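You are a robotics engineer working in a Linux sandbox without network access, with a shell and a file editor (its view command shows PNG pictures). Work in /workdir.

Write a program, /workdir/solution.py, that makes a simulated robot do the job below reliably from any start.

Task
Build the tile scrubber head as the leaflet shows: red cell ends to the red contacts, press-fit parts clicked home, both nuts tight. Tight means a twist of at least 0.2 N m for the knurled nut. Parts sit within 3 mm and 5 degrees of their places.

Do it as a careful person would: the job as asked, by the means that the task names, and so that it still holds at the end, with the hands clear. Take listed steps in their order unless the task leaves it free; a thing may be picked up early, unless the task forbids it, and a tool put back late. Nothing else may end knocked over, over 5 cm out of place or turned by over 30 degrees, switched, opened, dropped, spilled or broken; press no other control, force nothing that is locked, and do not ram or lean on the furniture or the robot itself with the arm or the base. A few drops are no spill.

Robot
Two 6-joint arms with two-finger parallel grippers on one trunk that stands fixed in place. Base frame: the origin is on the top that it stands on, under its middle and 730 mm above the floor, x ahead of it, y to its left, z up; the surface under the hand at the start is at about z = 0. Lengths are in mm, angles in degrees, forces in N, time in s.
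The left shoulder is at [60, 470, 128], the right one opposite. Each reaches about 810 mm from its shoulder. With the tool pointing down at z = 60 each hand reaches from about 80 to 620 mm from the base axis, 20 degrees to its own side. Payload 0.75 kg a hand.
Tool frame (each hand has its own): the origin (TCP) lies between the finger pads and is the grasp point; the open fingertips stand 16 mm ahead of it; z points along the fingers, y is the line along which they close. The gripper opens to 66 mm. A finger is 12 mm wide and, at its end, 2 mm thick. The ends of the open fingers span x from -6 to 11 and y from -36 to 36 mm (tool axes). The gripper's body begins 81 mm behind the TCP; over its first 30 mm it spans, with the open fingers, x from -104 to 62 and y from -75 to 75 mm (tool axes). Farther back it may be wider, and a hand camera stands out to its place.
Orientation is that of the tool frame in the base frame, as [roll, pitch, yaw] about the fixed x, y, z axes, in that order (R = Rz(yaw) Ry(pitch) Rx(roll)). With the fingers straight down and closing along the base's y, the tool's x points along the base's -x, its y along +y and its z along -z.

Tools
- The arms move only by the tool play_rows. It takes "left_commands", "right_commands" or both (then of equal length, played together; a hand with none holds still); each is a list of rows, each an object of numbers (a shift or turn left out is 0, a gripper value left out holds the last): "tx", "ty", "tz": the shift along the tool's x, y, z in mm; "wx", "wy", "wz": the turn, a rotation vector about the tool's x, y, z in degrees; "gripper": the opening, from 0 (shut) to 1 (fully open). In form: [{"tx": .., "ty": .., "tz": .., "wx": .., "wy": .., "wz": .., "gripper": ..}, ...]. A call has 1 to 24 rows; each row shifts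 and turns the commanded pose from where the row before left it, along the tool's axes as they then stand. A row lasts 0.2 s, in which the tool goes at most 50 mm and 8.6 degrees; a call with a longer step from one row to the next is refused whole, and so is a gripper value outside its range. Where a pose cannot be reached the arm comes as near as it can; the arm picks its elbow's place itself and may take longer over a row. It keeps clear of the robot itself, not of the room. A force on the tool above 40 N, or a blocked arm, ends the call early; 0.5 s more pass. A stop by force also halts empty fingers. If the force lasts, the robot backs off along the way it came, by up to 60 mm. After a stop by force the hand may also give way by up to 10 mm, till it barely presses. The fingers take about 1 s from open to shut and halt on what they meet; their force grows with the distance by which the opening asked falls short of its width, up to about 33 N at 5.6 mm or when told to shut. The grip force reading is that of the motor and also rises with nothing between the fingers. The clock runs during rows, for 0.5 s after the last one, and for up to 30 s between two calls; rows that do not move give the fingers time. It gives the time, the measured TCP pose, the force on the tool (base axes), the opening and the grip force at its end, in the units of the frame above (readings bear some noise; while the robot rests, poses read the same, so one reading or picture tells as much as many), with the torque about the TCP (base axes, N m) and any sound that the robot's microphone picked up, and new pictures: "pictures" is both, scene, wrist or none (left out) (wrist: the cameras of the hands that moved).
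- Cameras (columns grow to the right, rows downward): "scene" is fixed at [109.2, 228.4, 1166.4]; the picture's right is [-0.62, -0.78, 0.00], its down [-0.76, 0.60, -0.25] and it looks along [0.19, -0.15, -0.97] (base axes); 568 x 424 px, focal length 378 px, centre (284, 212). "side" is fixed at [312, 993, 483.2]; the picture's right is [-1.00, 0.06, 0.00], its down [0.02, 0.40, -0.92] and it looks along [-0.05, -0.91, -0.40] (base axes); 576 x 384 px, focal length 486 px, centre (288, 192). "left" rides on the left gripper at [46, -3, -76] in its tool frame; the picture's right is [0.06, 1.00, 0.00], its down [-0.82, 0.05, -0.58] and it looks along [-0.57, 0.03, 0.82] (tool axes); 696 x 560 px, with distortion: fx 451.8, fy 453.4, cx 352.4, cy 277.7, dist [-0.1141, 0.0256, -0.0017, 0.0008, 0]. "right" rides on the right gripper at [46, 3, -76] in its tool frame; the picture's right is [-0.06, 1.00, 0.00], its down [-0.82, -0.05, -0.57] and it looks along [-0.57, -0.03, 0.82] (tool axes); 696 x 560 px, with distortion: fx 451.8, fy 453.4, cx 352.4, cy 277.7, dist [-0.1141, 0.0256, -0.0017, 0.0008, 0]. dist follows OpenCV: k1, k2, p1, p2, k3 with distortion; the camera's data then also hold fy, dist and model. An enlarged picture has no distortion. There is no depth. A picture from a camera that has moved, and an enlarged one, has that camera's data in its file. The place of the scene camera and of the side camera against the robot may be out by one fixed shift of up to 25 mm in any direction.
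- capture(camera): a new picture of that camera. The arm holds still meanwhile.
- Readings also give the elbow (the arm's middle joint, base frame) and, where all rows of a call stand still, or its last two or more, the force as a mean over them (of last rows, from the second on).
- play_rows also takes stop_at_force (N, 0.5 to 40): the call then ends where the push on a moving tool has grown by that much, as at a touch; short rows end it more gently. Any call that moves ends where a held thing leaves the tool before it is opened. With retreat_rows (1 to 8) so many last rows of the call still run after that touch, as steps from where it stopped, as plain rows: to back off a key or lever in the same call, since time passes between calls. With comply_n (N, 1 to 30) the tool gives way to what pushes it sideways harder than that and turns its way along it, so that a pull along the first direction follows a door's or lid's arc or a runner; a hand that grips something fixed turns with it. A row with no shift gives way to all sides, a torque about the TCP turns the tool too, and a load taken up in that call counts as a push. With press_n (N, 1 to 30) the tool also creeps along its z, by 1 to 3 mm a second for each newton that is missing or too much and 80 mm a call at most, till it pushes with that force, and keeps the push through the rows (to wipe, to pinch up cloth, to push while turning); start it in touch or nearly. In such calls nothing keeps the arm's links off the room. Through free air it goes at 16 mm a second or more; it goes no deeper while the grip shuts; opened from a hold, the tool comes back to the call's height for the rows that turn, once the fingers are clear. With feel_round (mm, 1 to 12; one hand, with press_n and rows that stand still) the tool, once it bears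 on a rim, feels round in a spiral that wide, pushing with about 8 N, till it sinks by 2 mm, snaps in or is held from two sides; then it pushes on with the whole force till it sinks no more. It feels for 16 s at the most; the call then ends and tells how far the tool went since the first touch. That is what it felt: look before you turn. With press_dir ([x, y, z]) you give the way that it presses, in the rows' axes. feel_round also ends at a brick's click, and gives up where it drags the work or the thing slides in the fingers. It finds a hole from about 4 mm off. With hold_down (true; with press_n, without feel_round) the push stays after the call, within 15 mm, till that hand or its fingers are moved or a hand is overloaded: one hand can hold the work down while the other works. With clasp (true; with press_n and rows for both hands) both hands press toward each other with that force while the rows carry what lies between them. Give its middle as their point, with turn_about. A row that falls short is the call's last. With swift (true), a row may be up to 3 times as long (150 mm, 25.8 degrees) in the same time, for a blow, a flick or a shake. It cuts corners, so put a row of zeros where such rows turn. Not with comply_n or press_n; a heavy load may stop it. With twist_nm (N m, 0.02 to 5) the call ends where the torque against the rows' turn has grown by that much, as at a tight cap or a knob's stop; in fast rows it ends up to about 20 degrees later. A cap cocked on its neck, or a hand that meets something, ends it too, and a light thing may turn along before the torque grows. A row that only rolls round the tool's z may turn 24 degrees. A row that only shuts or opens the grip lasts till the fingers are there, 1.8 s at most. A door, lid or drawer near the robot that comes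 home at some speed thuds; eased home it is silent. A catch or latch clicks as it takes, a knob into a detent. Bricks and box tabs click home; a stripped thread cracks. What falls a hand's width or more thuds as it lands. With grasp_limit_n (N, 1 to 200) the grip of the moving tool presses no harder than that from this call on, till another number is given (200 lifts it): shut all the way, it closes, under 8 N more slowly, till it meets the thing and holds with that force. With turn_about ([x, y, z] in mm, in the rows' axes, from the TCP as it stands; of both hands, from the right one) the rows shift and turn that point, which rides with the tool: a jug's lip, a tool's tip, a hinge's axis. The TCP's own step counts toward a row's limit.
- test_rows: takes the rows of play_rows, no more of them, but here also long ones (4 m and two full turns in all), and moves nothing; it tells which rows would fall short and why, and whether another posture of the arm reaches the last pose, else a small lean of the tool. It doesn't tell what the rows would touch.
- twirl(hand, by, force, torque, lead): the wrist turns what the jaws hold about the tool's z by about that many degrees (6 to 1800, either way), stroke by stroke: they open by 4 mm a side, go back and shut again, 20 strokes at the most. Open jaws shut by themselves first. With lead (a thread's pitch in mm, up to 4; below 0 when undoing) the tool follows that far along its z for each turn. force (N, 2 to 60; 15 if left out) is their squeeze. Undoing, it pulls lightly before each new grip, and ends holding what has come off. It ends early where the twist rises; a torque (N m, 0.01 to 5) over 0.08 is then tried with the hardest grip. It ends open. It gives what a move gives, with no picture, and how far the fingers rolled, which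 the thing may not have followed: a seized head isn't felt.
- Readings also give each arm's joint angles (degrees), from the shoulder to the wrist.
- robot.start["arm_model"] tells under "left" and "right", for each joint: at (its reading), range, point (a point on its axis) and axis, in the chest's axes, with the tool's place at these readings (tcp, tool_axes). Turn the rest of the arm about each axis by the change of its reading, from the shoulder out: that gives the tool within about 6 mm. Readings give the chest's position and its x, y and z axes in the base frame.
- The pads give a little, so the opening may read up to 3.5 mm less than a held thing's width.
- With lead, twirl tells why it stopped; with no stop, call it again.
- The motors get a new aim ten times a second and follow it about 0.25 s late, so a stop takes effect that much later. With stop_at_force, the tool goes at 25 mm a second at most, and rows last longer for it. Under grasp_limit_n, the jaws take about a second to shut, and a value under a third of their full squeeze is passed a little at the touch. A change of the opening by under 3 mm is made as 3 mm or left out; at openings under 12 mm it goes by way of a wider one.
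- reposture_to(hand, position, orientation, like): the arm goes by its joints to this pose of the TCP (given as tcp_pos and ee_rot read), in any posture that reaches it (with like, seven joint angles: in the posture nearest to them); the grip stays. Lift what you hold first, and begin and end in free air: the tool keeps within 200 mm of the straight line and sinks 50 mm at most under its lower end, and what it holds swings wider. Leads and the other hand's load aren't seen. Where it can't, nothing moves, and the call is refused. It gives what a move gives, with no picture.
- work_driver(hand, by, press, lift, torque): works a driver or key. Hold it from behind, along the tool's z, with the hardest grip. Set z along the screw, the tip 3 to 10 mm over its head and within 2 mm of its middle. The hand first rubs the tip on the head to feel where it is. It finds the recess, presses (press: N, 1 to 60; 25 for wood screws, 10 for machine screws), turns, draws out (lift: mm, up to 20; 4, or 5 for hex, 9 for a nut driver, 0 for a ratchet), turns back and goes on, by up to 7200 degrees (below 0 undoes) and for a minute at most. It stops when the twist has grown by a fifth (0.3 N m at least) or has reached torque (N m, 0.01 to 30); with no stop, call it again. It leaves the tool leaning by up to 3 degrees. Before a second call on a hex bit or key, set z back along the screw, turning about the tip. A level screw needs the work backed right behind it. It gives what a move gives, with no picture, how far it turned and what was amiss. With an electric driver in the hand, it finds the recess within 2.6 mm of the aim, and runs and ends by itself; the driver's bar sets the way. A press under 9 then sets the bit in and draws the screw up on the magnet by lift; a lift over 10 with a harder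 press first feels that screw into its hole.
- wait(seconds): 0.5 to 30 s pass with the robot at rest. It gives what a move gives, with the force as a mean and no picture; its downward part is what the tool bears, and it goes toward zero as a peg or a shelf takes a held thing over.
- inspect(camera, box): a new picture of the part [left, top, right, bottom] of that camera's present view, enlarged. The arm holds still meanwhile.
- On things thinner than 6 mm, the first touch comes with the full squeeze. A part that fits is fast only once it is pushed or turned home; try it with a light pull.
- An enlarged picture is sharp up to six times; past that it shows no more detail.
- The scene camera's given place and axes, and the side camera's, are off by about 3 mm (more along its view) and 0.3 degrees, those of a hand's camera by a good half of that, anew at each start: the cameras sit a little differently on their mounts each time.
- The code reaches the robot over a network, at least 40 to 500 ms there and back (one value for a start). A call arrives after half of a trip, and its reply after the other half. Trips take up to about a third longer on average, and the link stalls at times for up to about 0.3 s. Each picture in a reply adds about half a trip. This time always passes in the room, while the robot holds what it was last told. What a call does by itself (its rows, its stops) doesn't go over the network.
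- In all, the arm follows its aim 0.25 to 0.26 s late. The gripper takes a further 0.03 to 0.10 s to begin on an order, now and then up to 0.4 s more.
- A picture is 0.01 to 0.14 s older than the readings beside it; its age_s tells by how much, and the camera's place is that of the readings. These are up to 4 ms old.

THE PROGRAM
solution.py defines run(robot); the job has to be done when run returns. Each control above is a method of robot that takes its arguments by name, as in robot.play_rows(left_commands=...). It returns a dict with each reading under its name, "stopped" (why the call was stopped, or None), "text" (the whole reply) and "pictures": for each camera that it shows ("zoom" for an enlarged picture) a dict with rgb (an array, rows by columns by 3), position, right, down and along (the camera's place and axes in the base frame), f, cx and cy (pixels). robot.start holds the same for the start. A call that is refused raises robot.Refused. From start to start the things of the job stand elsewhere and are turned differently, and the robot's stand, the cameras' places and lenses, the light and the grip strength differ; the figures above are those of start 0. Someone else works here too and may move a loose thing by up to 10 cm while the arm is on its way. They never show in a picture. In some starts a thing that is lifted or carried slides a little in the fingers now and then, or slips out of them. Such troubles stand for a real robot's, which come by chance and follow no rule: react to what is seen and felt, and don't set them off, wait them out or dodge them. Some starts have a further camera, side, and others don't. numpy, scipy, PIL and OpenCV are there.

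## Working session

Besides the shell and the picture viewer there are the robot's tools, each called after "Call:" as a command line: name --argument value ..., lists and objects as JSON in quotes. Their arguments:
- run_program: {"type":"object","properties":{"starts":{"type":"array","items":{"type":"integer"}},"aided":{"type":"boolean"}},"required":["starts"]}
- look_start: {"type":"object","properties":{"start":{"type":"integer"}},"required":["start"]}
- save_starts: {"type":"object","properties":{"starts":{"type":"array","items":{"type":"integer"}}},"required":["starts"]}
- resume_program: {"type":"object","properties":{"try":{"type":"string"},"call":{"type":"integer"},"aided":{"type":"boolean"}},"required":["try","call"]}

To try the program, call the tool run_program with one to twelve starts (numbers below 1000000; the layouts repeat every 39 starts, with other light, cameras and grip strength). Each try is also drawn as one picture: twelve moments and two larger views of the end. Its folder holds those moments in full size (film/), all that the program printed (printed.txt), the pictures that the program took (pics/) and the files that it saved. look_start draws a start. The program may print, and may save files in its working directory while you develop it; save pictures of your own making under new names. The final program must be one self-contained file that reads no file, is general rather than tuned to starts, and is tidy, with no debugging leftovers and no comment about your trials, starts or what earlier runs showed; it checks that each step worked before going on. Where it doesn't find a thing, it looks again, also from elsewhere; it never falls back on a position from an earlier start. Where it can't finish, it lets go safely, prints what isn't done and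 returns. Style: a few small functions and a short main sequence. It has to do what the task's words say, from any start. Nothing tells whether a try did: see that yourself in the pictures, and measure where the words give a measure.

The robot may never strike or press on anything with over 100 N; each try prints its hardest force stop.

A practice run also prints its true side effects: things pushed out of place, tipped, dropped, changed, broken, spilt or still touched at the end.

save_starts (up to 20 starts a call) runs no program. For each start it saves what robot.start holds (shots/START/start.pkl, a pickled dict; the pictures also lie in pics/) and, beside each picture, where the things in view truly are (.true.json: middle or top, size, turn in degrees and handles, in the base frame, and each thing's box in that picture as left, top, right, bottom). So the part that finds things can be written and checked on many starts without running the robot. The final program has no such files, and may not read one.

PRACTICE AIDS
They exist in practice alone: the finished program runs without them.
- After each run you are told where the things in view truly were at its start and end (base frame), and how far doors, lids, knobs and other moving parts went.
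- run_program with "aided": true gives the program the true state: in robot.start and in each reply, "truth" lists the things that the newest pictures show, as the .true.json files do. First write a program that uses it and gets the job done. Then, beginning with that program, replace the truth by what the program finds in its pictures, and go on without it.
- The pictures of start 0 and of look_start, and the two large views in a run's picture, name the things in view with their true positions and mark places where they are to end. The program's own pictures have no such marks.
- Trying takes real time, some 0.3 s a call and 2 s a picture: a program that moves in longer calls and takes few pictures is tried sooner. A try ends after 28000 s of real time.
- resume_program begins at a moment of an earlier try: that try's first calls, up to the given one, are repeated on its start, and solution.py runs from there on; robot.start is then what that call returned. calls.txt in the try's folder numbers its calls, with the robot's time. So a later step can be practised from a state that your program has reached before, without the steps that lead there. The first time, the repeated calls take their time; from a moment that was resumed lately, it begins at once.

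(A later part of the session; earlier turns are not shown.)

```bash
cd /workdir; cat src/i_work.py src/z_main.py | head -c 29900
```

```text
# ---------------------------------------------------------------- taking a part

def turned_spread(rotation, shift, angle):
    """Covariance for standard deviations that are given along turned axes."""
    axes = np.kron(np.eye(2), rotation[:3, :3])
    return axes @ variance(shift, angle) @ axes.T


def standing_off(arm, tool, ground):
    """A pose from which the hand's camera overlooks the place of a grip."""
    tools = np.array([shifted(tool, up * UP - back * tool[:3, 2]) for up, back in ((25, 45), (50, 15), (10, 45), (42, 0), (30, 0))])
    costs = posture_costs(arm, tools).clip(0, 50) + np.arange(len(tools)) + 60 * (headroom(ground.roomy, tools, BODY_POINTS) < 6)
    return tools[costs.argmin()]


def approach(bench, part, route):
    """Brings a hand over a loose part and measures it; gives the arm, the grip's pose and its width."""
    cost, arm, tool, width = route.pick(part.pose)
    for loyalty in (3, 100):
        planned = np.isfinite(cost)
        if planned:
            bench.use(arm)
            ground = bench.grounds()[arm]
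            arm.travel(ground.roomy, arm.solve(standing_off(arm, tool, ground)), OPEN)
        else:
            arm = bench.overlook(part.middle, 190)
        if not bench.sight(arm, part, thorough=True):
            bench.phantoms.append(part)
            bench.loose.remove(part)
            raise Setback("the part is not where it was seen")
        cost, arm, tool, width = route.pick(part.pose, (arm, tool), loyalty)
        if planned and arm is bench.busy and np.isfinite(cost):
            return arm, tool, width
    raise Setback("no hand can take the part where it lies")


def housing_moved(bench, arm):
    """Whether the hand's picture fails to show the housing in its nest."""
    tool, known = arm.tool(), (arm.errors, arm.spread)
    moved = not bench.register(arm, bench.hand_view(arm)) or norm(gap(tool, arm.tool())[:3]) > 5
    arm.errors, arm.spread = known
    return moved


def lift(bench, arm):
    """Lifts the part in the hand. It is left where it was if it does not come, or if it is a press fit and brings the housing along."""
    kind, low = arm.load.kind, arm.tool()
    wedged = any(norm(apply(low @ arm.hold - seat.pose, kind.middle)) < 11 for seat in bench.seats if seat.clicks and seat.kind is kind)
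    try:
        arm.let_go(None, 24)
    finally:
        rise = (arm.tool() - low)[2, 3]
        if arm.load and (rise < 7 or wedged and housing_moved(bench, arm)):
            arm.dip(max(rise, 0), 0)
            arm.let_go(arm.width + 7, 25)
            raise Setback("the part is stuck")


def pick(bench, part, route):
    """Takes a loose part; gives the arm that holds it."""
    arm, tool, width = approach(bench, part, route)
    before = part.pose
    rise = np.clip(apply(before, part.kind.corners)[:, 2].max() + 3 - apply(tool, (PAD, 0, TIP))[2], 9, 24)
    arm.travel(bench.grounds()[arm].roomy, arm.solve(shifted(tool, rise * UP)), min(width + 22, OPEN))
    if not bench.sight(arm, part, thorough=False):
        raise Setback("the part has moved")
    tool = matched(part.kind, part.pose, before) @ inv(before) @ tool
    arm.set_fingers(width + 10)
    arm.settle(shifted(tool, rise * UP), (3.5, 3, 20))
    arm.follow(arm.line(tool, 8))
    arm.settle(tool, (2.2, 2.2, 1.7))
    arm.set_fingers(0)
    if not width - 4.5 < arm.width < width + 7:
        raise Setback("the fingers missed the part")
    hold = inv(arm.tool()) @ part.pose
    arm.load, arm.source, arm.hold = part, arm.tool(), shifted(hold, (0, (inv(tool) @ part.pose)[1, 3] - hold[1, 3], 0))
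    bench.loose.remove(part)
    lift(bench, arm)
    check_way_round(arm, bench.hand_view(arm))
    return arm


def clearer(fit, other):
    """Whether a fit is clearly more like the picture than another."""
    return fit.evidence > 1.2 * max(other.evidence, 0) + 4


def check_hold(arm, view, doubt, screens=()):
    """Measures how the part sits in the fingers; doubt is about how far (mm) it may have slid. It swings most readily about the pinch."""
    kind, tool = arm.load.kind, arm.tool()
    view.screens = arm.fingers() + list(screens)
    pose, pinch = tool @ arm.hold, tool @ frame((PAD, 0, TIP - 6))
    swung = np.array([pinch @ frame(rotation=ry(angle)) @ inv(pinch) @ pose for angle in sorted(range(-48, 49, 6), key=abs)])
    swing = gap(pose, swung[1]) / 2
    spread = turned_spread(tool, (1, 0.4, 1), (1, 1.5, 1.5)) + np.outer(swing, swing)
    starts = [shifted(pose, aside * view.pose[:3, 1]) for aside in (0, -1.1, 1.1, -2.2, 2.2) if abs(aside) < 1.6 * doubt]
    fit = max((polish(view, kind, start, np.linalg.inv(spread * doubt ** 2)) for start in starts),
              key=lambda fit: fit.evidence - 0.5 * norm(gap(pose, fit.pose)[:3]))
    if fit.score < 0.5 or kind.radius < 40:
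        wider = search(view, kind, view.likeness(kind.colours), swung, 8.0, np.linalg.inv(turned_spread(tool, (3, 1, 3), (2, 6, 4))), 5)
        wider.evidence -= 6 * abs(apply(wider.pose - pose, kind.middle) @ tool[:3, 1])
        fit = wider if clearer(wider, fit) else fit
    if fit.score > 0.3:
        arm.hold = inv(tool) @ matched(kind, fit.pose, pose)
    return fit


def check_way_round(arm, view):
    """Measures the hold on a part just taken, and turns it end for end if that is clearly more like the picture."""
    kind, fit = arm.load.kind, check_hold(arm, view, 1.5)
    if len(kind.rests) > 1:
        other = polish(view, kind, kind.flipped(arm.tool() @ arm.hold, arm.width), firmness(1, 2))
        if clearer(other, fit):
            arm.hold = inv(arm.tool()) @ other.pose


def set_down(bench, arm, placing):
    """Lays the part in the hand down at this pose."""
    part = arm.load
    arm.travel(bench.grounds()[arm].roomy, arm.solve(shifted(placing, 12 * UP) @ inv(arm.hold)))
    check_hold(arm, bench.hand_view(arm), 0.7)
    arm.follow(arm.line(shifted(placing, -2 * UP) @ inv(arm.hold), 3), push=3, free=False)
    part.pose = placing
    bench.loose.append(part)
    arm.let_go(arm.width + 14, 20)


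def put_back(bench, arm):
    """Lays the part in the hand down where it was taken, however it has slid since."""
    placing, corners = arm.source @ arm.hold, arm.load.kind.corners
    overhang = apply(arm.load.pose, corners)[:, 2].min() - apply(placing, corners)[:, 2].min()
    set_down(bench, arm, shifted(placing, max(overhang, 0) * UP))


def free_spot(bench, part):
    """A place for the part on the table before the board, with room round it and not too near the trunk."""
    size, others = part.kind.radius, [other for other in bench.loose if other is not part]
    spots = np.array(box([min(-212, -170 - size)], range(-240, 241, 30), [TABLE]))
    crowd = sum(norm(spots - other.middle) < other.kind.radius + max(size, 90) for other in others)
    astray = np.abs(np.abs(spots[:, 1] + bench.origin[1]) - max(60, 1.45 * size))
    return spots[np.argmin(100 * crowd + astray + norm(spots - part.middle) / 10)]


# ---------------------------------------------------------------- seating a part

def measure(bench, arm, placing):
    """How far the part in the hand is from a placing in the assembly, from fresh pictures. The plate blinds the hand's camera."""
    view, kind = bench.hand_view(arm), arm.load.kind
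    if kind is not PLATE:
        bench.register(arm, view)
    check_hold(arm, view, 0.7, [(bench.assembly(), np.eye(4), -0.3)])
    if kind is PLATE:
        bench.watch(arm)
    pose = arm.tool() @ arm.hold
    if norm(gap(pose, matched(kind, placing, pose))[3:]) > 11:
        raise Setback("the part has swung in the fingers")
    return apply(pose - placing, kind.middle)


def line_up(bench, arm, seat, mouth):
    """Holds the part so that a dip of the arm brings it into the mouth of its seat; gives its height over the mouth."""
    kind, foot = seat.kind, frame(seat.kind.middle * (seat.kind is CELL))
    arm.travel(bench.grounds()[arm].roomy, arm.raised(arm.solve(mouth @ inv(arm.hold)), 12))
    for attempt in range(8):
        height = measure(bench, arm, mouth)[2]
        landing = arm.tool(arm.raised(arm.joints, -height)) @ arm.hold
        miss = gap(landing @ foot, matched(kind, mouth, landing) @ foot)
        askew = math.radians(0.45 * kind.radius * abs(miss[5]) + min(0.4 * kind.radius, 14) * norm(miss[3:5]))
        if norm(miss[:2]) + askew < seat.play + 0.15 * attempt and -1.5 < height < 14:
            return height
        hover = arm.tool(arm.raised(arm.solve(mouth @ inv(arm.hold)), 5))
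        arm.stroke(hover, (arm.hold @ foot)[:3, 3], min(1.3, 40 / kind.radius), look=True)
    raise Setback("the part does not come to rest over its seat")


def wiggle(arm, placing, radius, push):
    """Leads the part round a small circle about a nearby placing while the arm pushes down."""
    goal = placing @ inv(arm.hold)
    circuit = [shifted(goal, radius * np.array([math.cos(angle), math.sin(angle), 0])) for angle in np.arange(9) * math.pi / 3]
    arm.follow(arm.solve(np.array([*circuit, goal])), push=push, free=False, look=True)


def entered(arm, seat, miss):
    """Whether a part that is this far from the mouth of its seat has found its way in. A press fit stops soon after."""
    if seat.clicks and seat.kind is not MOTOR:
        return arm.clicked or miss[2] < -1.5 or norm(miss[:2]) < seat.play
    return miss[2] < -3 and (norm(miss[:2]) < 1.3 or miss[2] < max(2 - seat.depth, -7.5))


def enter(bench, arm, seat, placing):
    """Brings the part in the hand into the mouth of its seat; gives how far it is from the seat."""
    mouth, way = shifted(placing, seat.depth * UP), min(seat.depth, 8)
    for radius in (1.2, 1.8, 2.4):
        arm.dip(line_up(bench, arm, seat, mouth) + way, 2)
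        miss = measure(bench, arm, mouth)
        if not entered(arm, seat, miss):
            wiggle(arm, shifted(mouth, -way * UP), radius, 2)
            miss = measure(bench, arm, mouth)
        if entered(arm, seat, miss):
            return miss + seat.depth * UP
        arm.let_go(None, 12)
    raise Setback("the part does not go into its seat")


def slide_home(bench, arm, seat, placing, miss):
    """Slides the part down its seat as far as a light push takes it. Of a cell, the higher end counts."""
    lying, enough = seat.kind is CELL, seat.slack - 1
    height_of = lambda miss: miss[2] + lying * seat.kind.radius * abs((arm.tool() @ arm.hold)[2, 2])
    height = height_of(miss)
    for _ in range(math.ceil(height / 10) + 1):
        if height > enough and not arm.clicked:
            goal = shifted(placing, max(height - 12, -1) * UP)
            arm.follow(arm.line(goal @ inv(arm.hold), 4), push=4, free=False, look=True)
            last, height = height, height_of(measure(bench, arm, placing))
            if height > max(last - 2, enough) and not arm.clicked:
                wiggle(arm, goal, 1.2, 6)
                height = height_of(measure(bench, arm, placing))
    if height > seat.slack:
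        raise Setback("the part does not go down its seat")


def seen_at(bench, arm, seat, heights):
    """The part that the hand's picture shows at about one of these heights over its seat; None if it shows what the part would hide."""
    view, kind, rest, place = bench.hand_view(arm), seat.kind, bench.assembly(seat.part), np.eye(4)
    poses, shown = [shifted(seat.pose, height * UP) for height in heights], []
    view.screens += [(kind.rough, pose, 2.0) for pose in (poses[0], poses[-1])]
    bench.register(arm, view, seat.part)
    view.screens = [*arm.fingers(), (rest, place, -0.3)]
    across, stiffness = unit(np.cross(UP, seat.pose[:3, 3] - view.pose[:3, 3])), firmness((0.6, 0.6, 1.5), (2, 2, 1))
    reaches = np.maximum(view.scale_at(seat.pose[:3, 3]) * np.array([1.5, 1]), 2.5)
    starts = [shifted(pose, aside * across) for pose in poses for aside in (-1.4, 0, 1.4)]
    fits = sorted((refine(view, kind.rough, start, start, stiffness, reaches) for start in starts), key=lambda fit: -fit.evidence)
    fit = max((polish(view, kind, fit.pose, stiffness) for fit in fits[:3]), key=lambda fit: fit.evidence)
    for screens in ([], [(kind.rough, fit.pose, 0)]):
        view.screens = arm.fingers() + screens
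        shown.append(max(refine(view, rest, place, place, firmness(0.3, 0.1), (2,)).evidence, 0))
    return Part(kind, matched(kind, fit.pose, seat.pose)) if fit.score > 0.35 and fit.evidence > shown[0] - shown[1] else None


def confirm(bench, arm, seat):
    """Looks whether a part sits in the seat, as deep as a light push takes it; one that is stuck on the way counts as loose."""
    part = seen_at(bench, arm, seat, np.arange(-THREAD * (seat.kind is NUT), seat.depth + 2, 2))
    if part:
        miss = gap(seat.pose, part.pose)
        bench.loose = [other for other in bench.loose if norm(other.middle - part.middle) > 12]
        if miss[2] < seat.slack and norm(miss[3:]) < 4.5:
            seat.part = part if seat.clicks or seat.kind is NUT else Part(seat.kind, seat.pose)
        else:
            bench.loose.append(part)


def insert(bench, arm, seat, placing):
    """Brings the part in the hand to its seat, presses it if the fingers have room to, lets go and checks that it stays there."""
    part, seat.tried = arm.load, True
    bench.sounds.clear()
    try:
        slide_home(bench, arm, seat, placing, enter(bench, arm, seat, placing))
        if seat.clicks and seat.kind is not MOTOR:
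            arm.press()
    except Setback:
        if not arm.clicked:
            raise
    if arm.clicked:
        part.pose, seat.part = seat.pose, part
    else:
        part.pose = arm.tool() @ arm.hold
        bench.loose.append(part)
    arm.let_go(arm.width + 7, 25)
    if not seat.part:
        confirm(bench, arm, seat)
    if not seat.part:
        raise Setback("the part did not stay in its seat")


def bring(bench, seat):
    """Takes a part of the seat's kind, sets it down and takes it anew till it is held the right way, and seats it."""
    arm = bench.busy if bench.busy and bench.busy.load else None
    if not arm:
        bench.find(seat.kind)
    part = arm.load if arm else min((part for part in bench.loose if part.kind is seat.kind), key=lambda part: norm(part.middle - seat.pose[:3, 3]))
    route, seat.tried = Route(seat, bench.grounds(part), free_spot(bench, part)), seat.tried or part.in_housing
    for _ in range(5):
        arm = arm if arm and arm.load else pick(bench, part, route)
        placing, final = route.place(arm)
        if final:
            return insert(bench, arm, seat, placing)
        set_down(bench, arm, placing)
    raise Setback("the part could not be turned the right way up")


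def upright(arm, tip, bend):
    """The most upright pose with the fingertips at this point in which the elbow is bent by at least so many degrees."""
    leaning = lambda tilt: frame(tip, heading_to(arm, tip) @ ry(180 - tilt)) @ frame(-TIP * UP)
    return leaning(np.interp(bend, arm.solve(np.array([*map(leaning, range(40))]))[:, 2], range(40)))


def tamp(bench, seat):
    """Pushes a press fit home with the fingertips; on the motor they straddle the shaft. After two failures it is to be fitted anew."""
    shaft = 11 * (seat.kind is MOTOR)
    top = np.r_[seat.part.middle[:2], apply(seat.part.pose, seat.kind.corners)[:, 2].max() - shaft]
    arm = max(bench.arms, key=lambda arm: tilt_of(upright(arm, top, 50)) + 8 * (arm is bench.busy))
    over = shifted(upright(arm, top, 50) @ frame((-6, 0, 0)), 7 * UP)
    bench.use(arm)
    arm.travel(bench.grounds()[arm].roomy, arm.raised(arm.solve(over), 12), shaft)
    bench.register(arm, bench.hand_view(arm))
    arm.settle(over, (1.8, 1.8, 4))
    arm.dip(apply(arm.tool() - over, TIP * UP)[2] + 9, 2, look=False)
    arm.press()
    arm.let_go(None, 24)
    if not arm.clicked:
        bench.loose.append(seat.part)
        seat.part, seat.tried, seat.tamps = None, seat.tamps % 2 == 0, seat.tamps + 1
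        raise Setback("the part does not click home")
    seat.part.pose = seat.pose


# ---------------------------------------------------------------- screwing a nut down

TURN, PITCH = 300, 1.0  # degrees of one stroke; millimetres for each full turn


def nut_height(seat):
    """How high the nut was over the plate when last seen."""
    return (seat.part.pose - seat.pose)[2, 3] + THREAD


def sight_nut(bench, arm, seat):
    """Measures the nut anew. It can go missing only till it has caught the thread."""
    part = seen_at(bench, arm, seat, np.arange(-1, nut_height(seat) + 2.5, 1.5) - THREAD)
    if part:
        seat.part.pose = frame(part.pose[:3, 3])
    elif nut_height(seat) > THREAD - 2.5:
        seat.part = None
        raise Setback("the nut is not on its stud")


def astride(arm, seat):
    """The pose from which the fingers round the nut begin a stroke."""
    tip = apply(seat.part.pose, (5.3 - 0.4 * nut_height(seat)) * UP)
    return upright(arm, tip, 35) @ frame(rotation=rz(-TURN / 2)) @ frame((-1.5, 0, 0))


def wring(arm):
    """Turns the nut in short steps with the full grip, till it resists; gives the angle and the greatest twist (N m)."""
    arm.roll(0, 0, grasp_limit_n=FULL_GRIP)
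    twists, turned = [0.0], 0
    while arm.width > 22 and turned < TURN - 10 and max(twists) < 0.38 and np.sum(np.greater(twists, 0.2)) < 5:
        step = 20 if twists[-1] < 0.15 else 7
        arm.roll(step)
        twists, turned = [*twists, arm.twist], turned + step
    return turned, max(twists)


def tighten(bench, arm, seat):
    """Runs the nut down in quick, light strokes, and then wrings it till it resists a fresh grip at once."""
    to_go = min(nut_height(seat), THREAD)
    for _ in range(20):
        start = astride(arm, seat)
        arm.settle(start, (2.8, 2.8, 8))
        height = apply(arm.tool() - start, TIP * UP)[2]
        if abs(height) > 2:
            arm.dip(height, 0, look=False)
        if to_go > 1.7:
            arm.roll(TURN, 0, grasp_limit_n=12)
        turned, twist = (TURN, 0) if to_go > 1.7 else wring(arm)
        if arm.width < 22:
            raise Setback("the fingers slipped off the nut")
        if twist > 0.3 and turned < 65:
            return
        arm.roll(-turned, 35, look=True)
        sight_nut(bench, arm, seat)
        to_go = min(to_go - PITCH * turned / 360, nut_height(seat))
    raise Setback("the nut does not get tight")


def screw_down(bench, seat):
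    """Screws the nut tight and looks whether it is down on the plate."""
    arm = max(bench.arms, key=lambda arm: tilt_of(astride(arm, seat)) + 2 * (arm is bench.busy))
    bench.use(arm)
    arm.travel(bench.grounds()[arm].roomy, arm.raised(arm.solve(astride(arm, seat)), 15), 35)
    sight_nut(bench, arm, seat)
    tighten(bench, arm, seat)
    arm.let_go(35, 25)
    sight_nut(bench, arm, seat)
    if nut_height(seat) > 1.5:
        raise Setback("the nut is stuck above the plate")
    seat.part.pose = shifted(seat.pose, -THREAD * UP)
# ---------------------------------------------------------------- the job

def fit_part(bench, seat):
    """Does one step of the leaflet."""
    inside = bench.missing([seat.kind]) or any(part.kind is seat.kind and part.in_housing for part in bench.loose)
    if not seat.tried:
        bench.sounds.clear()
    elif inside and not seat.part and not (bench.busy and bench.busy.load):
        confirm(bench, bench.overlook(seat.pose[:3, 3] + seat.depth * UP, 190), seat)
    if not seat.part:
        bring(bench, seat)
    if seat.clicks and not bench.arms[0].clicked:
        tamp(bench, seat)
    if seat.kind is NUT:
        screw_down(bench, seat)


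def recover(bench, keep):
    """After a setback, lifts the busy hand clear. Unless it is to keep a part that it holds, it lets go and the bench is looked over anew."""
    for arm in bench.arms:
        arm.spread = arm.spread + np.diag(JOLT ** 2)
    arm = bench.busy
    if arm:
        bench.last_setback = arm.tool()[:3, 3] * (1, 1, 0)
        if arm.load:
            lift(bench, arm)
        else:
            arm.let_go(arm.width + 8, 45)
        bench.use(arm)
        if arm.load and keep:
            return
        if arm.load:
            put_back(bench, arm)
    bench.survey()


def withdraw(bench):
    """Parks both arms, with nothing in their hands."""
    if bench.busy and bench.busy.load:
        recover(bench, keep=False)
    bench.use(None)


def persist(bench, step, *details, tries=6):
    """Does a step, and after a setback tries it again; False if it never works."""
    for attempt in range(tries):
        try:
            if attempt:
                recover(bench, keep=attempt % 2)
            step(bench, *details)
            return True
        except (Setback, bench.robot.Refused, ValueError, IndexError, cv2.error) as trouble:
            print(f"Setback: {trouble}")
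    return False


def run(robot):
    bench = Bench(robot)
    ready = persist(bench, Bench.survey) and all(persist(bench, Bench.calibrate, arm) for arm in bench.arms)
    undone = list(itertools.dropwhile(lambda seat: ready and persist(bench, fit_part, seat), bench.seats))
    persist(bench, withdraw)
    if undone or not ready:
        print("Not done:", ", ".join(seat.kind.name for seat in undone) or "the whole job")
    else:
        print("All parts are fitted and both nuts are tight.")
```

```bash
cd /workdir; cat src/f_arm.py | head -c 29900
```

```text
# ---------------------------------------------------------------- the arms

OPEN, TIP, PAD = 66.0, 15.6, 3.3  # widest opening; the fingertips' place along the tool's z, and their middle along its x
FULL_GRIP = 200
PARK = np.array([99.0, -17, 106, 0, 91, -90])
LOWEST, HIGHEST = np.array([[-60, -45, 25, -100, 25, -155], [140, 66, 150, 100, 122, 155]])
LAGS = np.array([[-0.2, -2.5, -0.75, -0.2, -0.27, -0.22], [0.2, -0.25, 0.05, 0.2, 0.27, 0.22]])  # aim less joint, falling and rising
TRUST = np.array([0.25, 0.5, 0.15, 0.25, 0.25, 0.25])  # share of a joint's miss that is put down to its lag
STROKE = np.array([0.25, 0.7, 1.0, 0.5, 0.5, 0.5])  # degrees of travel after which it trails evenly
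SPRING = np.array([6.0, 5.4, 5.0, 1.5, 1.0, 0.5])  # N m for each degree
LASTING = np.array([1, 1, 1, 3, 3, 3, 15, 15, 4.0])  # spread of the errors in the joints' zeros and the stand's place
PASSING = np.array([0.1, 0.15, 0.15, 0.25, 0.25, 0.25])  # spread of the joint errors that change with the posture
JOLT = np.r_[0.4, np.zeros(5), 3, 3, np.zeros(7)]  # how much of either is added when the work may have been pushed aside
FINGER_SECTIONS = np.array([(TIP, -1.7, 8.5, 1.2), (-42, -13, 21, 21), (-45, -20, 27, 23), (-52, -24, 29, 24), (-76, -20, 20, 24)])


class Setback(Exception):
    """A step went wrong in a way that a fresh try may mend."""


def finger_shape(side):
    shape, sections = Shape(), [box((x0, x1), (0, side * thick), [z]) for z, x0, x1, thick in FINGER_SECTIONS]
    return shape.solid(sections[0] + sections[1]).solid(sum(sections[1:], []))


def fingertips(width):
    """The outline of both fingertips as the hand's camera sees it."""
    shape = Shape(1.0).solid(box((0, 1), (0, 1), (-101, -100)))
    for side in (-1, 1):
        near, far = (8.54, side * width / 2, TIP), (-1.66, side * width / 2, TIP)
        shape.line(near, far, weight=2).line(far, (-7.7, far[1], -20)).line(near, (16.33, near[1] + side * 13.2, -20))
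    return shape


def lattice(spacing, *spans):
    """Points on the surface of a box."""
    points = np.array(box(*(np.linspace(low, high, math.ceil((high - low) / spacing) + 1) for low, high in spans)))
    return points[(np.isclose(points, points.min(axis=0)) | np.isclose(points, points.max(axis=0))).any(axis=1)]


def finger_points():
    """Points round both shut fingers."""
    rims = []
    for z in (TIP, 12, 8, 4, 0, -5, -10, -16, -22, -28, -35, -45, -52, -64):
        x0, x1, thick = (np.interp(-z, -FINGER_SECTIONS[:, 0], column) for column in FINGER_SECTIONS.T[1:])
        rim = lattice(5 if z > -25 else 9, (x0, x1), (0.01, thick))
        rims += [np.c_[rim * (1, side), np.full(len(rim), z)] for side in (-1, 1)]
    return np.vstack(rims).astype(np.float32)


FINGERS, FINGER_POINTS = [finger_shape(-1), finger_shape(1)], finger_points()
BODY_POINTS = np.vstack([lattice(14, (-33, 33), (-76, 76), (-102, -74)), lattice(14, (38, 62), (-22, 22), (-96, -73)),
                         lattice(21, (-120, -60), (-37, 37), (-138, -93)),
                         *(circle(38, z, (0, 0), 10) for z in range(-240, -110, 25))]).astype(np.float32)


def headroom(terrain, tools, points, opening=0.0):
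    """The least height over the terrain of points that ride with the tool; the opening spreads them along its y."""
    tools = tools.astype(np.float32)
    spread = np.sign(points[:, 1]) * np.asarray(opening, np.float32)[..., None] / 2
    return terrain.clearance(points @ tools[..., :3, :3].swapaxes(-1, -2) + tools[..., None, :3, 3]
                             + spread[..., None] * tools[..., None, :3, 1])


def burden(joints):
    """How the arm's reach scales each joint's lag."""
    reach = math.sin(math.radians(joints[1] + 11)) + math.sin(math.radians(joints[1] + joints[2]))
    return np.array([1, 0.25 + 0.42 * reach, 1, 1, 1, 1])


def aloft(joints, swing, lift):
    """These joint angles, with the arm swung away from the trunk and lifted by up to so many degrees."""
    return joints - np.r_[np.clip(joints[0] - 60, 0, swing), np.clip(joints[1] - PARK[1], 0, lift), np.zeros(4)]


def row_between(start, end):
    local = inv(start) @ end
    return dict(zip(("tx", "ty", "tz", "wx", "wy", "wz"), np.r_[local[:3, 3], turn_of(local)].round(5).tolist()))


def eased(count):
    return (1 - np.cos(np.linspace(0, math.pi, count + 1)[1:, None])) / 2


class Arm:
    """One arm: where its tool truly is, as pictures have shown, and how to aim its soft joints."""

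    def __init__(self, robot, hand, sounds):
        self.robot, self.hand, self.side, self.sounds = robot, hand, SIDE[hand], sounds
        self.origin = np.zeros(3)
        self.errors, self.spread = np.zeros(15), np.diag(np.r_[LASTING, PASSING] ** 2)
        self.joints = inverse(hand, self.read_pose(robot.start))
        self.aim, self.lags = self.joints, LAGS.copy()
        self.load = self.hold = self.source = None
        self.astray = True
        self.take(robot.start)
        self.mount = self.true_mount(robot.start["pictures"][hand])

    def read_pose(self, reply):
        return frame(reply[f"{self.hand}_tcp_pos"], Rotation.from_euler("xyz", reply[f"{self.hand}_ee_rot"], degrees=True).as_matrix())

    def take(self, reply):
        joints = inverse(self.hand, self.read_pose(reply))
        kept = np.r_[np.ones(9), np.full(6, 0.9 * math.exp(-norm(joints - self.joints) / 20))]
        self.errors = self.errors * kept
        self.spread = self.spread * np.outer(kept, kept) + np.diag((1 - kept ** 2) * np.r_[LASTING, PASSING] ** 2)
        self.reply, self.joints, self.width = reply, joints, reply[f"{self.hand}_gripper_width"]
        self.sounds.extend(re.findall("snap|pop", str(reply.get("heard"))))

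    @property
    def clicked(self):
        """Whether something has clicked home, and not come out again, since the sounds were last cleared."""
        return self.sounds[-1:] == ["snap"]

    @property
    def twist(self):
        """The torque (N m) with which the tool is turning a thing about its z."""
        return -self.tool()[:3, 2] @ self.reply[f"{self.hand}_moment"]

    def true_mount(self, picture):
        """The camera's pose in the tool's frame, set right by the fingertips in its picture."""
        view, tips = View(picture, inv(self.read_pose(self.reply)) @ camera_pose(picture)), fingertips(self.width)
        starts = [frame(view.pose[:3, :3] @ [*shift / view.scale_at(UP * TIP), depth])
                  for _, shift in best_shifts(view, tips, np.eye(4), 30, 2, 4) for depth in (-3, 0, 3)]
        fit = max((refine(view, tips, start, np.eye(4), firmness(1.7, 0.15), (8, 6, 4, 3, 2)) for start in starts), key=lambda f: f.score)
        return inv(fit.pose) @ view.pose if fit.score > 0.5 else view.pose

    # -- where the tool is

    def tool(self, joints=None):
        """The tool's true pose in the world at these joint readings, or at the present ones."""
        joints = (self.joints if joints is None else joints) + self.errors[:6] + self.errors[9:]
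        return shifted(forward(self.hand, joints)[0], self.errors[6:9] - self.origin)

    def solve(self, poses):
        """The joint readings at which the tool truly has these poses."""
        return inverse(self.hand, frame(self.origin - self.errors[6:9]) @ poses) - self.errors[:6] - self.errors[9:]

    def levers(self, point):
        """How each of the errors moves a point that rides with the tool."""
        joints = jacobian(self.hand, self.joints + self.errors[:6], point + self.origin - self.errors[6:9])
        return np.hstack([joints, np.eye(6, 3), joints])

    def doubt(self, pose):
        """Covariance of where a thing that truly has this pose appears to the hand's camera."""
        levers = self.levers(pose[:3, 3])
        return levers @ self.spread @ levers.T

    def learn(self, fit, pose, spread):
        """Takes in a fit of a thing whose pose is known to within spread; gives the thing's likeliest pose."""
        levers, total = self.levers(pose[:3, 3]), self.doubt(pose) + spread
        pose = nudged(pose, spread @ np.linalg.solve(total, gap(pose, fit.pose)))
        gain, seen = self.spread @ levers.T @ np.linalg.inv(self.doubt(pose)), inv(self.tool()) @ fit.pose
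        for _ in range(3):
            self.errors = self.errors + gain @ gap(self.tool() @ seen, pose)
        shrink = np.linalg.solve(fit.information @ total + np.eye(6), fit.information)
        self.spread = self.spread - self.spread @ levers.T @ shrink @ levers @ self.spread
        return pose

    def fingers(self):
        """The fingers, as screens for a view."""
        return [(shape, self.tool() @ frame((0, side * self.width / 2, 0)), 1.2) for shape, side in zip(FINGERS, (-1, 1))]

    # -- moving

    def play(self, aims, opening=None, at=0, look=False, **options):
        """Sends the aim through these joint angles, setting the opening at one of them; with look, it ends in a picture."""
        rows, pose = [], forward(self.hand, self.aim)[0]
        for number, aim in enumerate([*aims, *aims[-1:] * look]):
            start, step = pose, gap(pose, forward(self.hand, aim)[0])
            count = int(max(norm(step[:3]) / 49, norm(step[3:]) / 8.4)) + 1
            for index in range(count):
                last, pose = pose, nudged(start, step * (index + 1) / count)
                rows.append(row_between(last, pose))
            if opening is not None and number == at:
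                rows[-count]["gripper"] = float(np.clip(opening / OPEN, 0, 1))
        for first in range(0, len(rows), 24):
            self.send(rows[first:first + 24], look and first + 24 >= len(rows), **options)
        self.aim = aims[-1]

    def send(self, rows, look, **options):
        """Plays rows. After a stop the aim is known only roughly, and the arm counts as astray."""
        self.take(self.robot.play_rows(**{f"{self.hand}_commands": rows}, pictures="wrist" if look else "none", **options))
        stop = self.reply["stopped"] or ""
        if stop:
            self.aim, self.astray = self.joints, True
        if self.load and (self.width < 2.5 or "left the tool" in stop):
            self.load, stop = None, "the part slipped out of the fingers"
        if stop:
            raise Setback(stop)

    def reposture(self, joints):
        """Goes to these joint angles through free air, and so sets the aim afresh."""
        pose = forward(self.hand, joints)[0]
        self.take(self.robot.reposture_to(hand=self.hand, position=pose[:3, 3].tolist(), like=np.insert(joints, 2, 0).tolist(),
                                          orientation=Rotation.from_matrix(pose[:3, :3]).as_euler("xyz", degrees=True).tolist()))
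        self.aim, self.astray = joints, False

    def lag(self, joints, way):
        """How far the aim has to lead joints that turn these ways (1, -1, or 0 at rest) against friction and weight."""
        return (self.lags[0] * (1 - way) + self.lags[1] * (1 + way)) / 2 * burden(joints)

    def lead(self, path, lead, push=0.0):
        """The aims that draw the joints along a path, from the lead that they have, with a downward push (N); and the last ways."""
        aims, last, way = [], self.joints, np.zeros(6)
        bearing = -math.degrees(1e-3) * self.levers(apply(self.tool(), (0, 0, TIP)))[2, :6] / SPRING
        for joints in path:
            way = np.where(np.abs(joints - last) > 0.01, np.sign(joints - last), way)
            wanted = self.lag(joints, way) + push * bearing
            if np.abs(wanted - lead).max() > 0.9:
                aims.append(last + lead + 0.8 * (wanted - lead))
            aims.append(joints + wanted)
            last, lead = joints, wanted
        return aims, way

    def follow(self, path, opening=None, push=0.0, free=True, look=False):
        """Leads the joints along a path; in free air, where they end tells of their lags."""
        aims, way = self.lead(path, self.aim - self.joints, push)
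        self.play(aims, opening, look=look)
        if free and not self.astray:
            miss = np.array([way < 0, way > 0]) * TRUST * np.clip(path[-1] - self.joints, -1, 1) / burden(self.joints)
            self.lags = LAGS + np.clip(0.96 * (self.lags - LAGS) + miss, -0.7, 0.7)

    def line(self, goal, stride):
        """The joint path of a straight move of the tool, with at most stride millimetres a row."""
        start = self.tool()
        step = gap(start, goal)
        shares = eased(max(2, math.ceil(1.5 * max(norm(step[:3]) / stride, norm(step[3:]) / 7))))
        return self.solve(np.array([nudged(start, step * share) for share in shares]))

    def stroke(self, goal, point=(0, 0, TIP), lean=1.3, look=False):
        """Brings a point of the tool down on its place in a nearby pose. The elbow moves in jerks: it stays if the tool may lean so far."""
        end, weights = self.solve(goal), np.array([20, 20, 20, 1, 1, 1])[:, None]
        levers = jacobian(self.hand, end + self.errors[:6], apply(goal, point) + self.origin - self.errors[6:9])
        others = np.linalg.lstsq(np.delete(weights * levers, 2, axis=1), -(weights * levers)[:, 2], rcond=None)[0]
        sparing = np.insert(others, 2, 1) * (self.joints - end)[2]
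        if norm(levers[3:] @ sparing) < lean:
            end = end + sparing
        change = end - self.joints
        stroke = np.sign(change) * STROKE * (np.abs(change) > 0.12 * STROKE)
        stroke[1] = STROKE[1]
        end = np.where(stroke == 0, self.joints, end)
        way_there = np.linspace(self.joints, end - stroke, math.ceil(np.abs(change).max() / 2) + 1)[1:]
        self.follow([*way_there, end - 0.6 * stroke, end - 0.2 * stroke, end], look=look)

    def settle(self, goal, within, look=False):
        """Makes up to three strokes, till the fingertips are that near (along x, y, z) to where a nearby pose has them."""
        for _ in range(3):
            if norm(apply(goal - self.tool(), (0, 0, TIP)) / within) > 1:
                self.stroke(goal, look=look)

    def raised(self, joints, height):
        """These joint angles, with the tool that much higher by a turn of the shoulder alone."""
        return joints + np.eye(6)[1] * height / jacobian(self.hand, joints, forward(self.hand, joints)[0][:3, 3])[2, 1]

    def rising(self, joints, height):
        """The joint path of a lift: straight up, or by the shoulder alone where the arm would stretch too far."""
        heights = height * eased(max(2, math.ceil(height / 6)))
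        path = self.solve(np.array([shifted(self.tool(joints), rise * UP) for rise in heights]))
        return path if path[-1, 2] > 32 else self.raised(joints, heights)

    def dip(self, depth, push, look=True):
        """Lowers the tool by the shoulder alone, with a push (N) on top."""
        self.follow(np.linspace(self.joints, self.raised(self.joints, -depth), math.ceil(abs(depth) / 2) + 2)[1:], push=push, free=False, look=look)

    def press(self):
        """Pushes down, harder and harder, till something clicks. A stop by force only ends that push."""
        load = self.load
        for push in itertools.takewhile(lambda _: not self.clicked, (9, 15, 21, 27, 33, 39, 45, 22, 33, 40, 47, 24, 70)):
            try:
                self.dip(1, push, look=False)
            except Setback:
                if self.load is not load:
                    raise

    def let_go(self, opening, rise):
        """Takes all push off the joints, opens the fingers that far, lifts the hand and looks."""
        rest = self.lag(self.joints, 0)
        lift, _ = self.lead(self.rising(self.joints, rise), rest)
        self.load = None if opening is not None else self.load
        self.play([(self.aim + self.joints + rest) / 2, self.joints + rest, self.joints + rest, *lift], opening, at=2, look=True, grasp_limit_n=FULL_GRIP)

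    def set_fingers(self, opening):
        self.play([self.aim], opening)

    def roll(self, angle, opening=None, look=False, **options):
        """Takes the push off all joints but the last, sets the fingers and rolls the tool about its z."""
        count, rest = math.ceil(abs(angle) / 24), np.r_[(self.joints + self.lag(self.joints, 0))[:5], self.aim[5]]
        rows = [row_between(forward(self.hand, self.aim)[0], forward(self.hand, rest)[0])]
        rows += [] if opening is None else [{"gripper": opening / OPEN}]
        self.aim = rest + np.eye(6)[5] * self.side * angle
        self.send(rows + [{"wz": angle / count} for _ in range(count)] + [{"wz": 0.0}] * look, look, **options)

    def picture(self):
        """The hand's picture from the last move, or else a new one."""
        if self.hand not in (self.reply.get("pictures") or {}):
            self.send([{"tz": 0.0}], True)
        return self.reply["pictures"][self.hand]

    def margin(self, terrain, tools, opening):
        """The least height over the terrain of the hand and its load, at each of these tool poses."""
        heights = [headroom(terrain, tools, FINGER_POINTS, opening), headroom(terrain, tools, BODY_POINTS)]
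        if self.load:
            heights.append(headroom(terrain, tools, apply(self.hold, self.load.kind.skin).astype(np.float32)))
        return np.min(heights, axis=0)

    def way_up(self, terrain, joints, opening):
        """Joint path from a pose straight up till the hand and its load are in the clear."""
        rise = min(6 - float(self.margin(terrain, self.tool(joints), opening)), 120)
        return [joints, *self.rising(joints, rise)] if rise > 0 else [joints]

    def travel(self, terrain, goal, opening=None, look=True):
        """Goes up, over and down to these joint angles, well clear of the terrain."""
        width = max(self.width, opening or 0)
        up, down = self.way_up(terrain, self.joints, self.width), self.way_up(terrain, goal, width)[::-1]
        options = []
        for swing, lift in itertools.product((0, 8, 18, 32), (0, 3, 6, 10, 15, 21, 28, 36)):
            corners = [up[-1], aloft(up[-1], swing, lift), aloft(down[0], swing, lift), down[0]]
            path = self.paced(corners, 0.3)
            tools = np.array([self.tool(joints) for joints in path])
            room = np.minimum(self.margin(terrain, tools, width), self.margin(BLANKET, tools, width)).clip(-80)
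            wanted = [room[end] + 0.3 * norm(tools[:, :3, 3] - tools[end, :3, 3]) + 0.3 * norm(path - path[end]) for end in (0, -1)]
            options.append(((np.minimum(np.minimum(*wanted), 22) - room).max(), corners))
            if options[-1][0] < 1.5:
                break
        shortfall, over = min(options, key=lambda option: option[0])
        if shortfall > 20:
            raise Setback("there is no clear way for the arm")
        rise, fall = (list(self.paced(leg, 0.3)) if len(leg) > 1 else [] for leg in (up, down))
        if rise and opening is not None:
            self.follow(rise, free=False)
        self.follow([*rise * (opening is None), *self.paced(over, 0.97), *fall, goal], opening, look=look)

    def paced(self, corners, pace):
        """The rows of a joint path, at that share of the top speed, with an eased start and end."""
        dense = np.vstack([corners[0], *(np.linspace(a, b, int(norm(b - a) / 6) + 2)[1:] for a, b in zip(corners, corners[1:]))])
        tools = [forward(self.hand, joints)[0] for joints in dense]
        steps = np.array([gap(a, b) for a, b in zip(tools, tools[1:])])
        rows = np.r_[0, np.cumsum(np.maximum(norm(steps[:, :3]) / 45, norm(steps[:, 3:]) / 8.2) / pace + 1e-6)]
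        speeds = np.minimum(np.arange(1, math.ceil(rows[-1]) + 3) / 2.5, 1)
        times = np.cumsum(np.minimum(speeds, speeds[::-1]))
        return np.column_stack([np.interp(times * rows[-1] / times[-1], rows, column) for column in dense.T])


BLANKET = Terrain([])
BLANKET.heights[:] = 40.0
```

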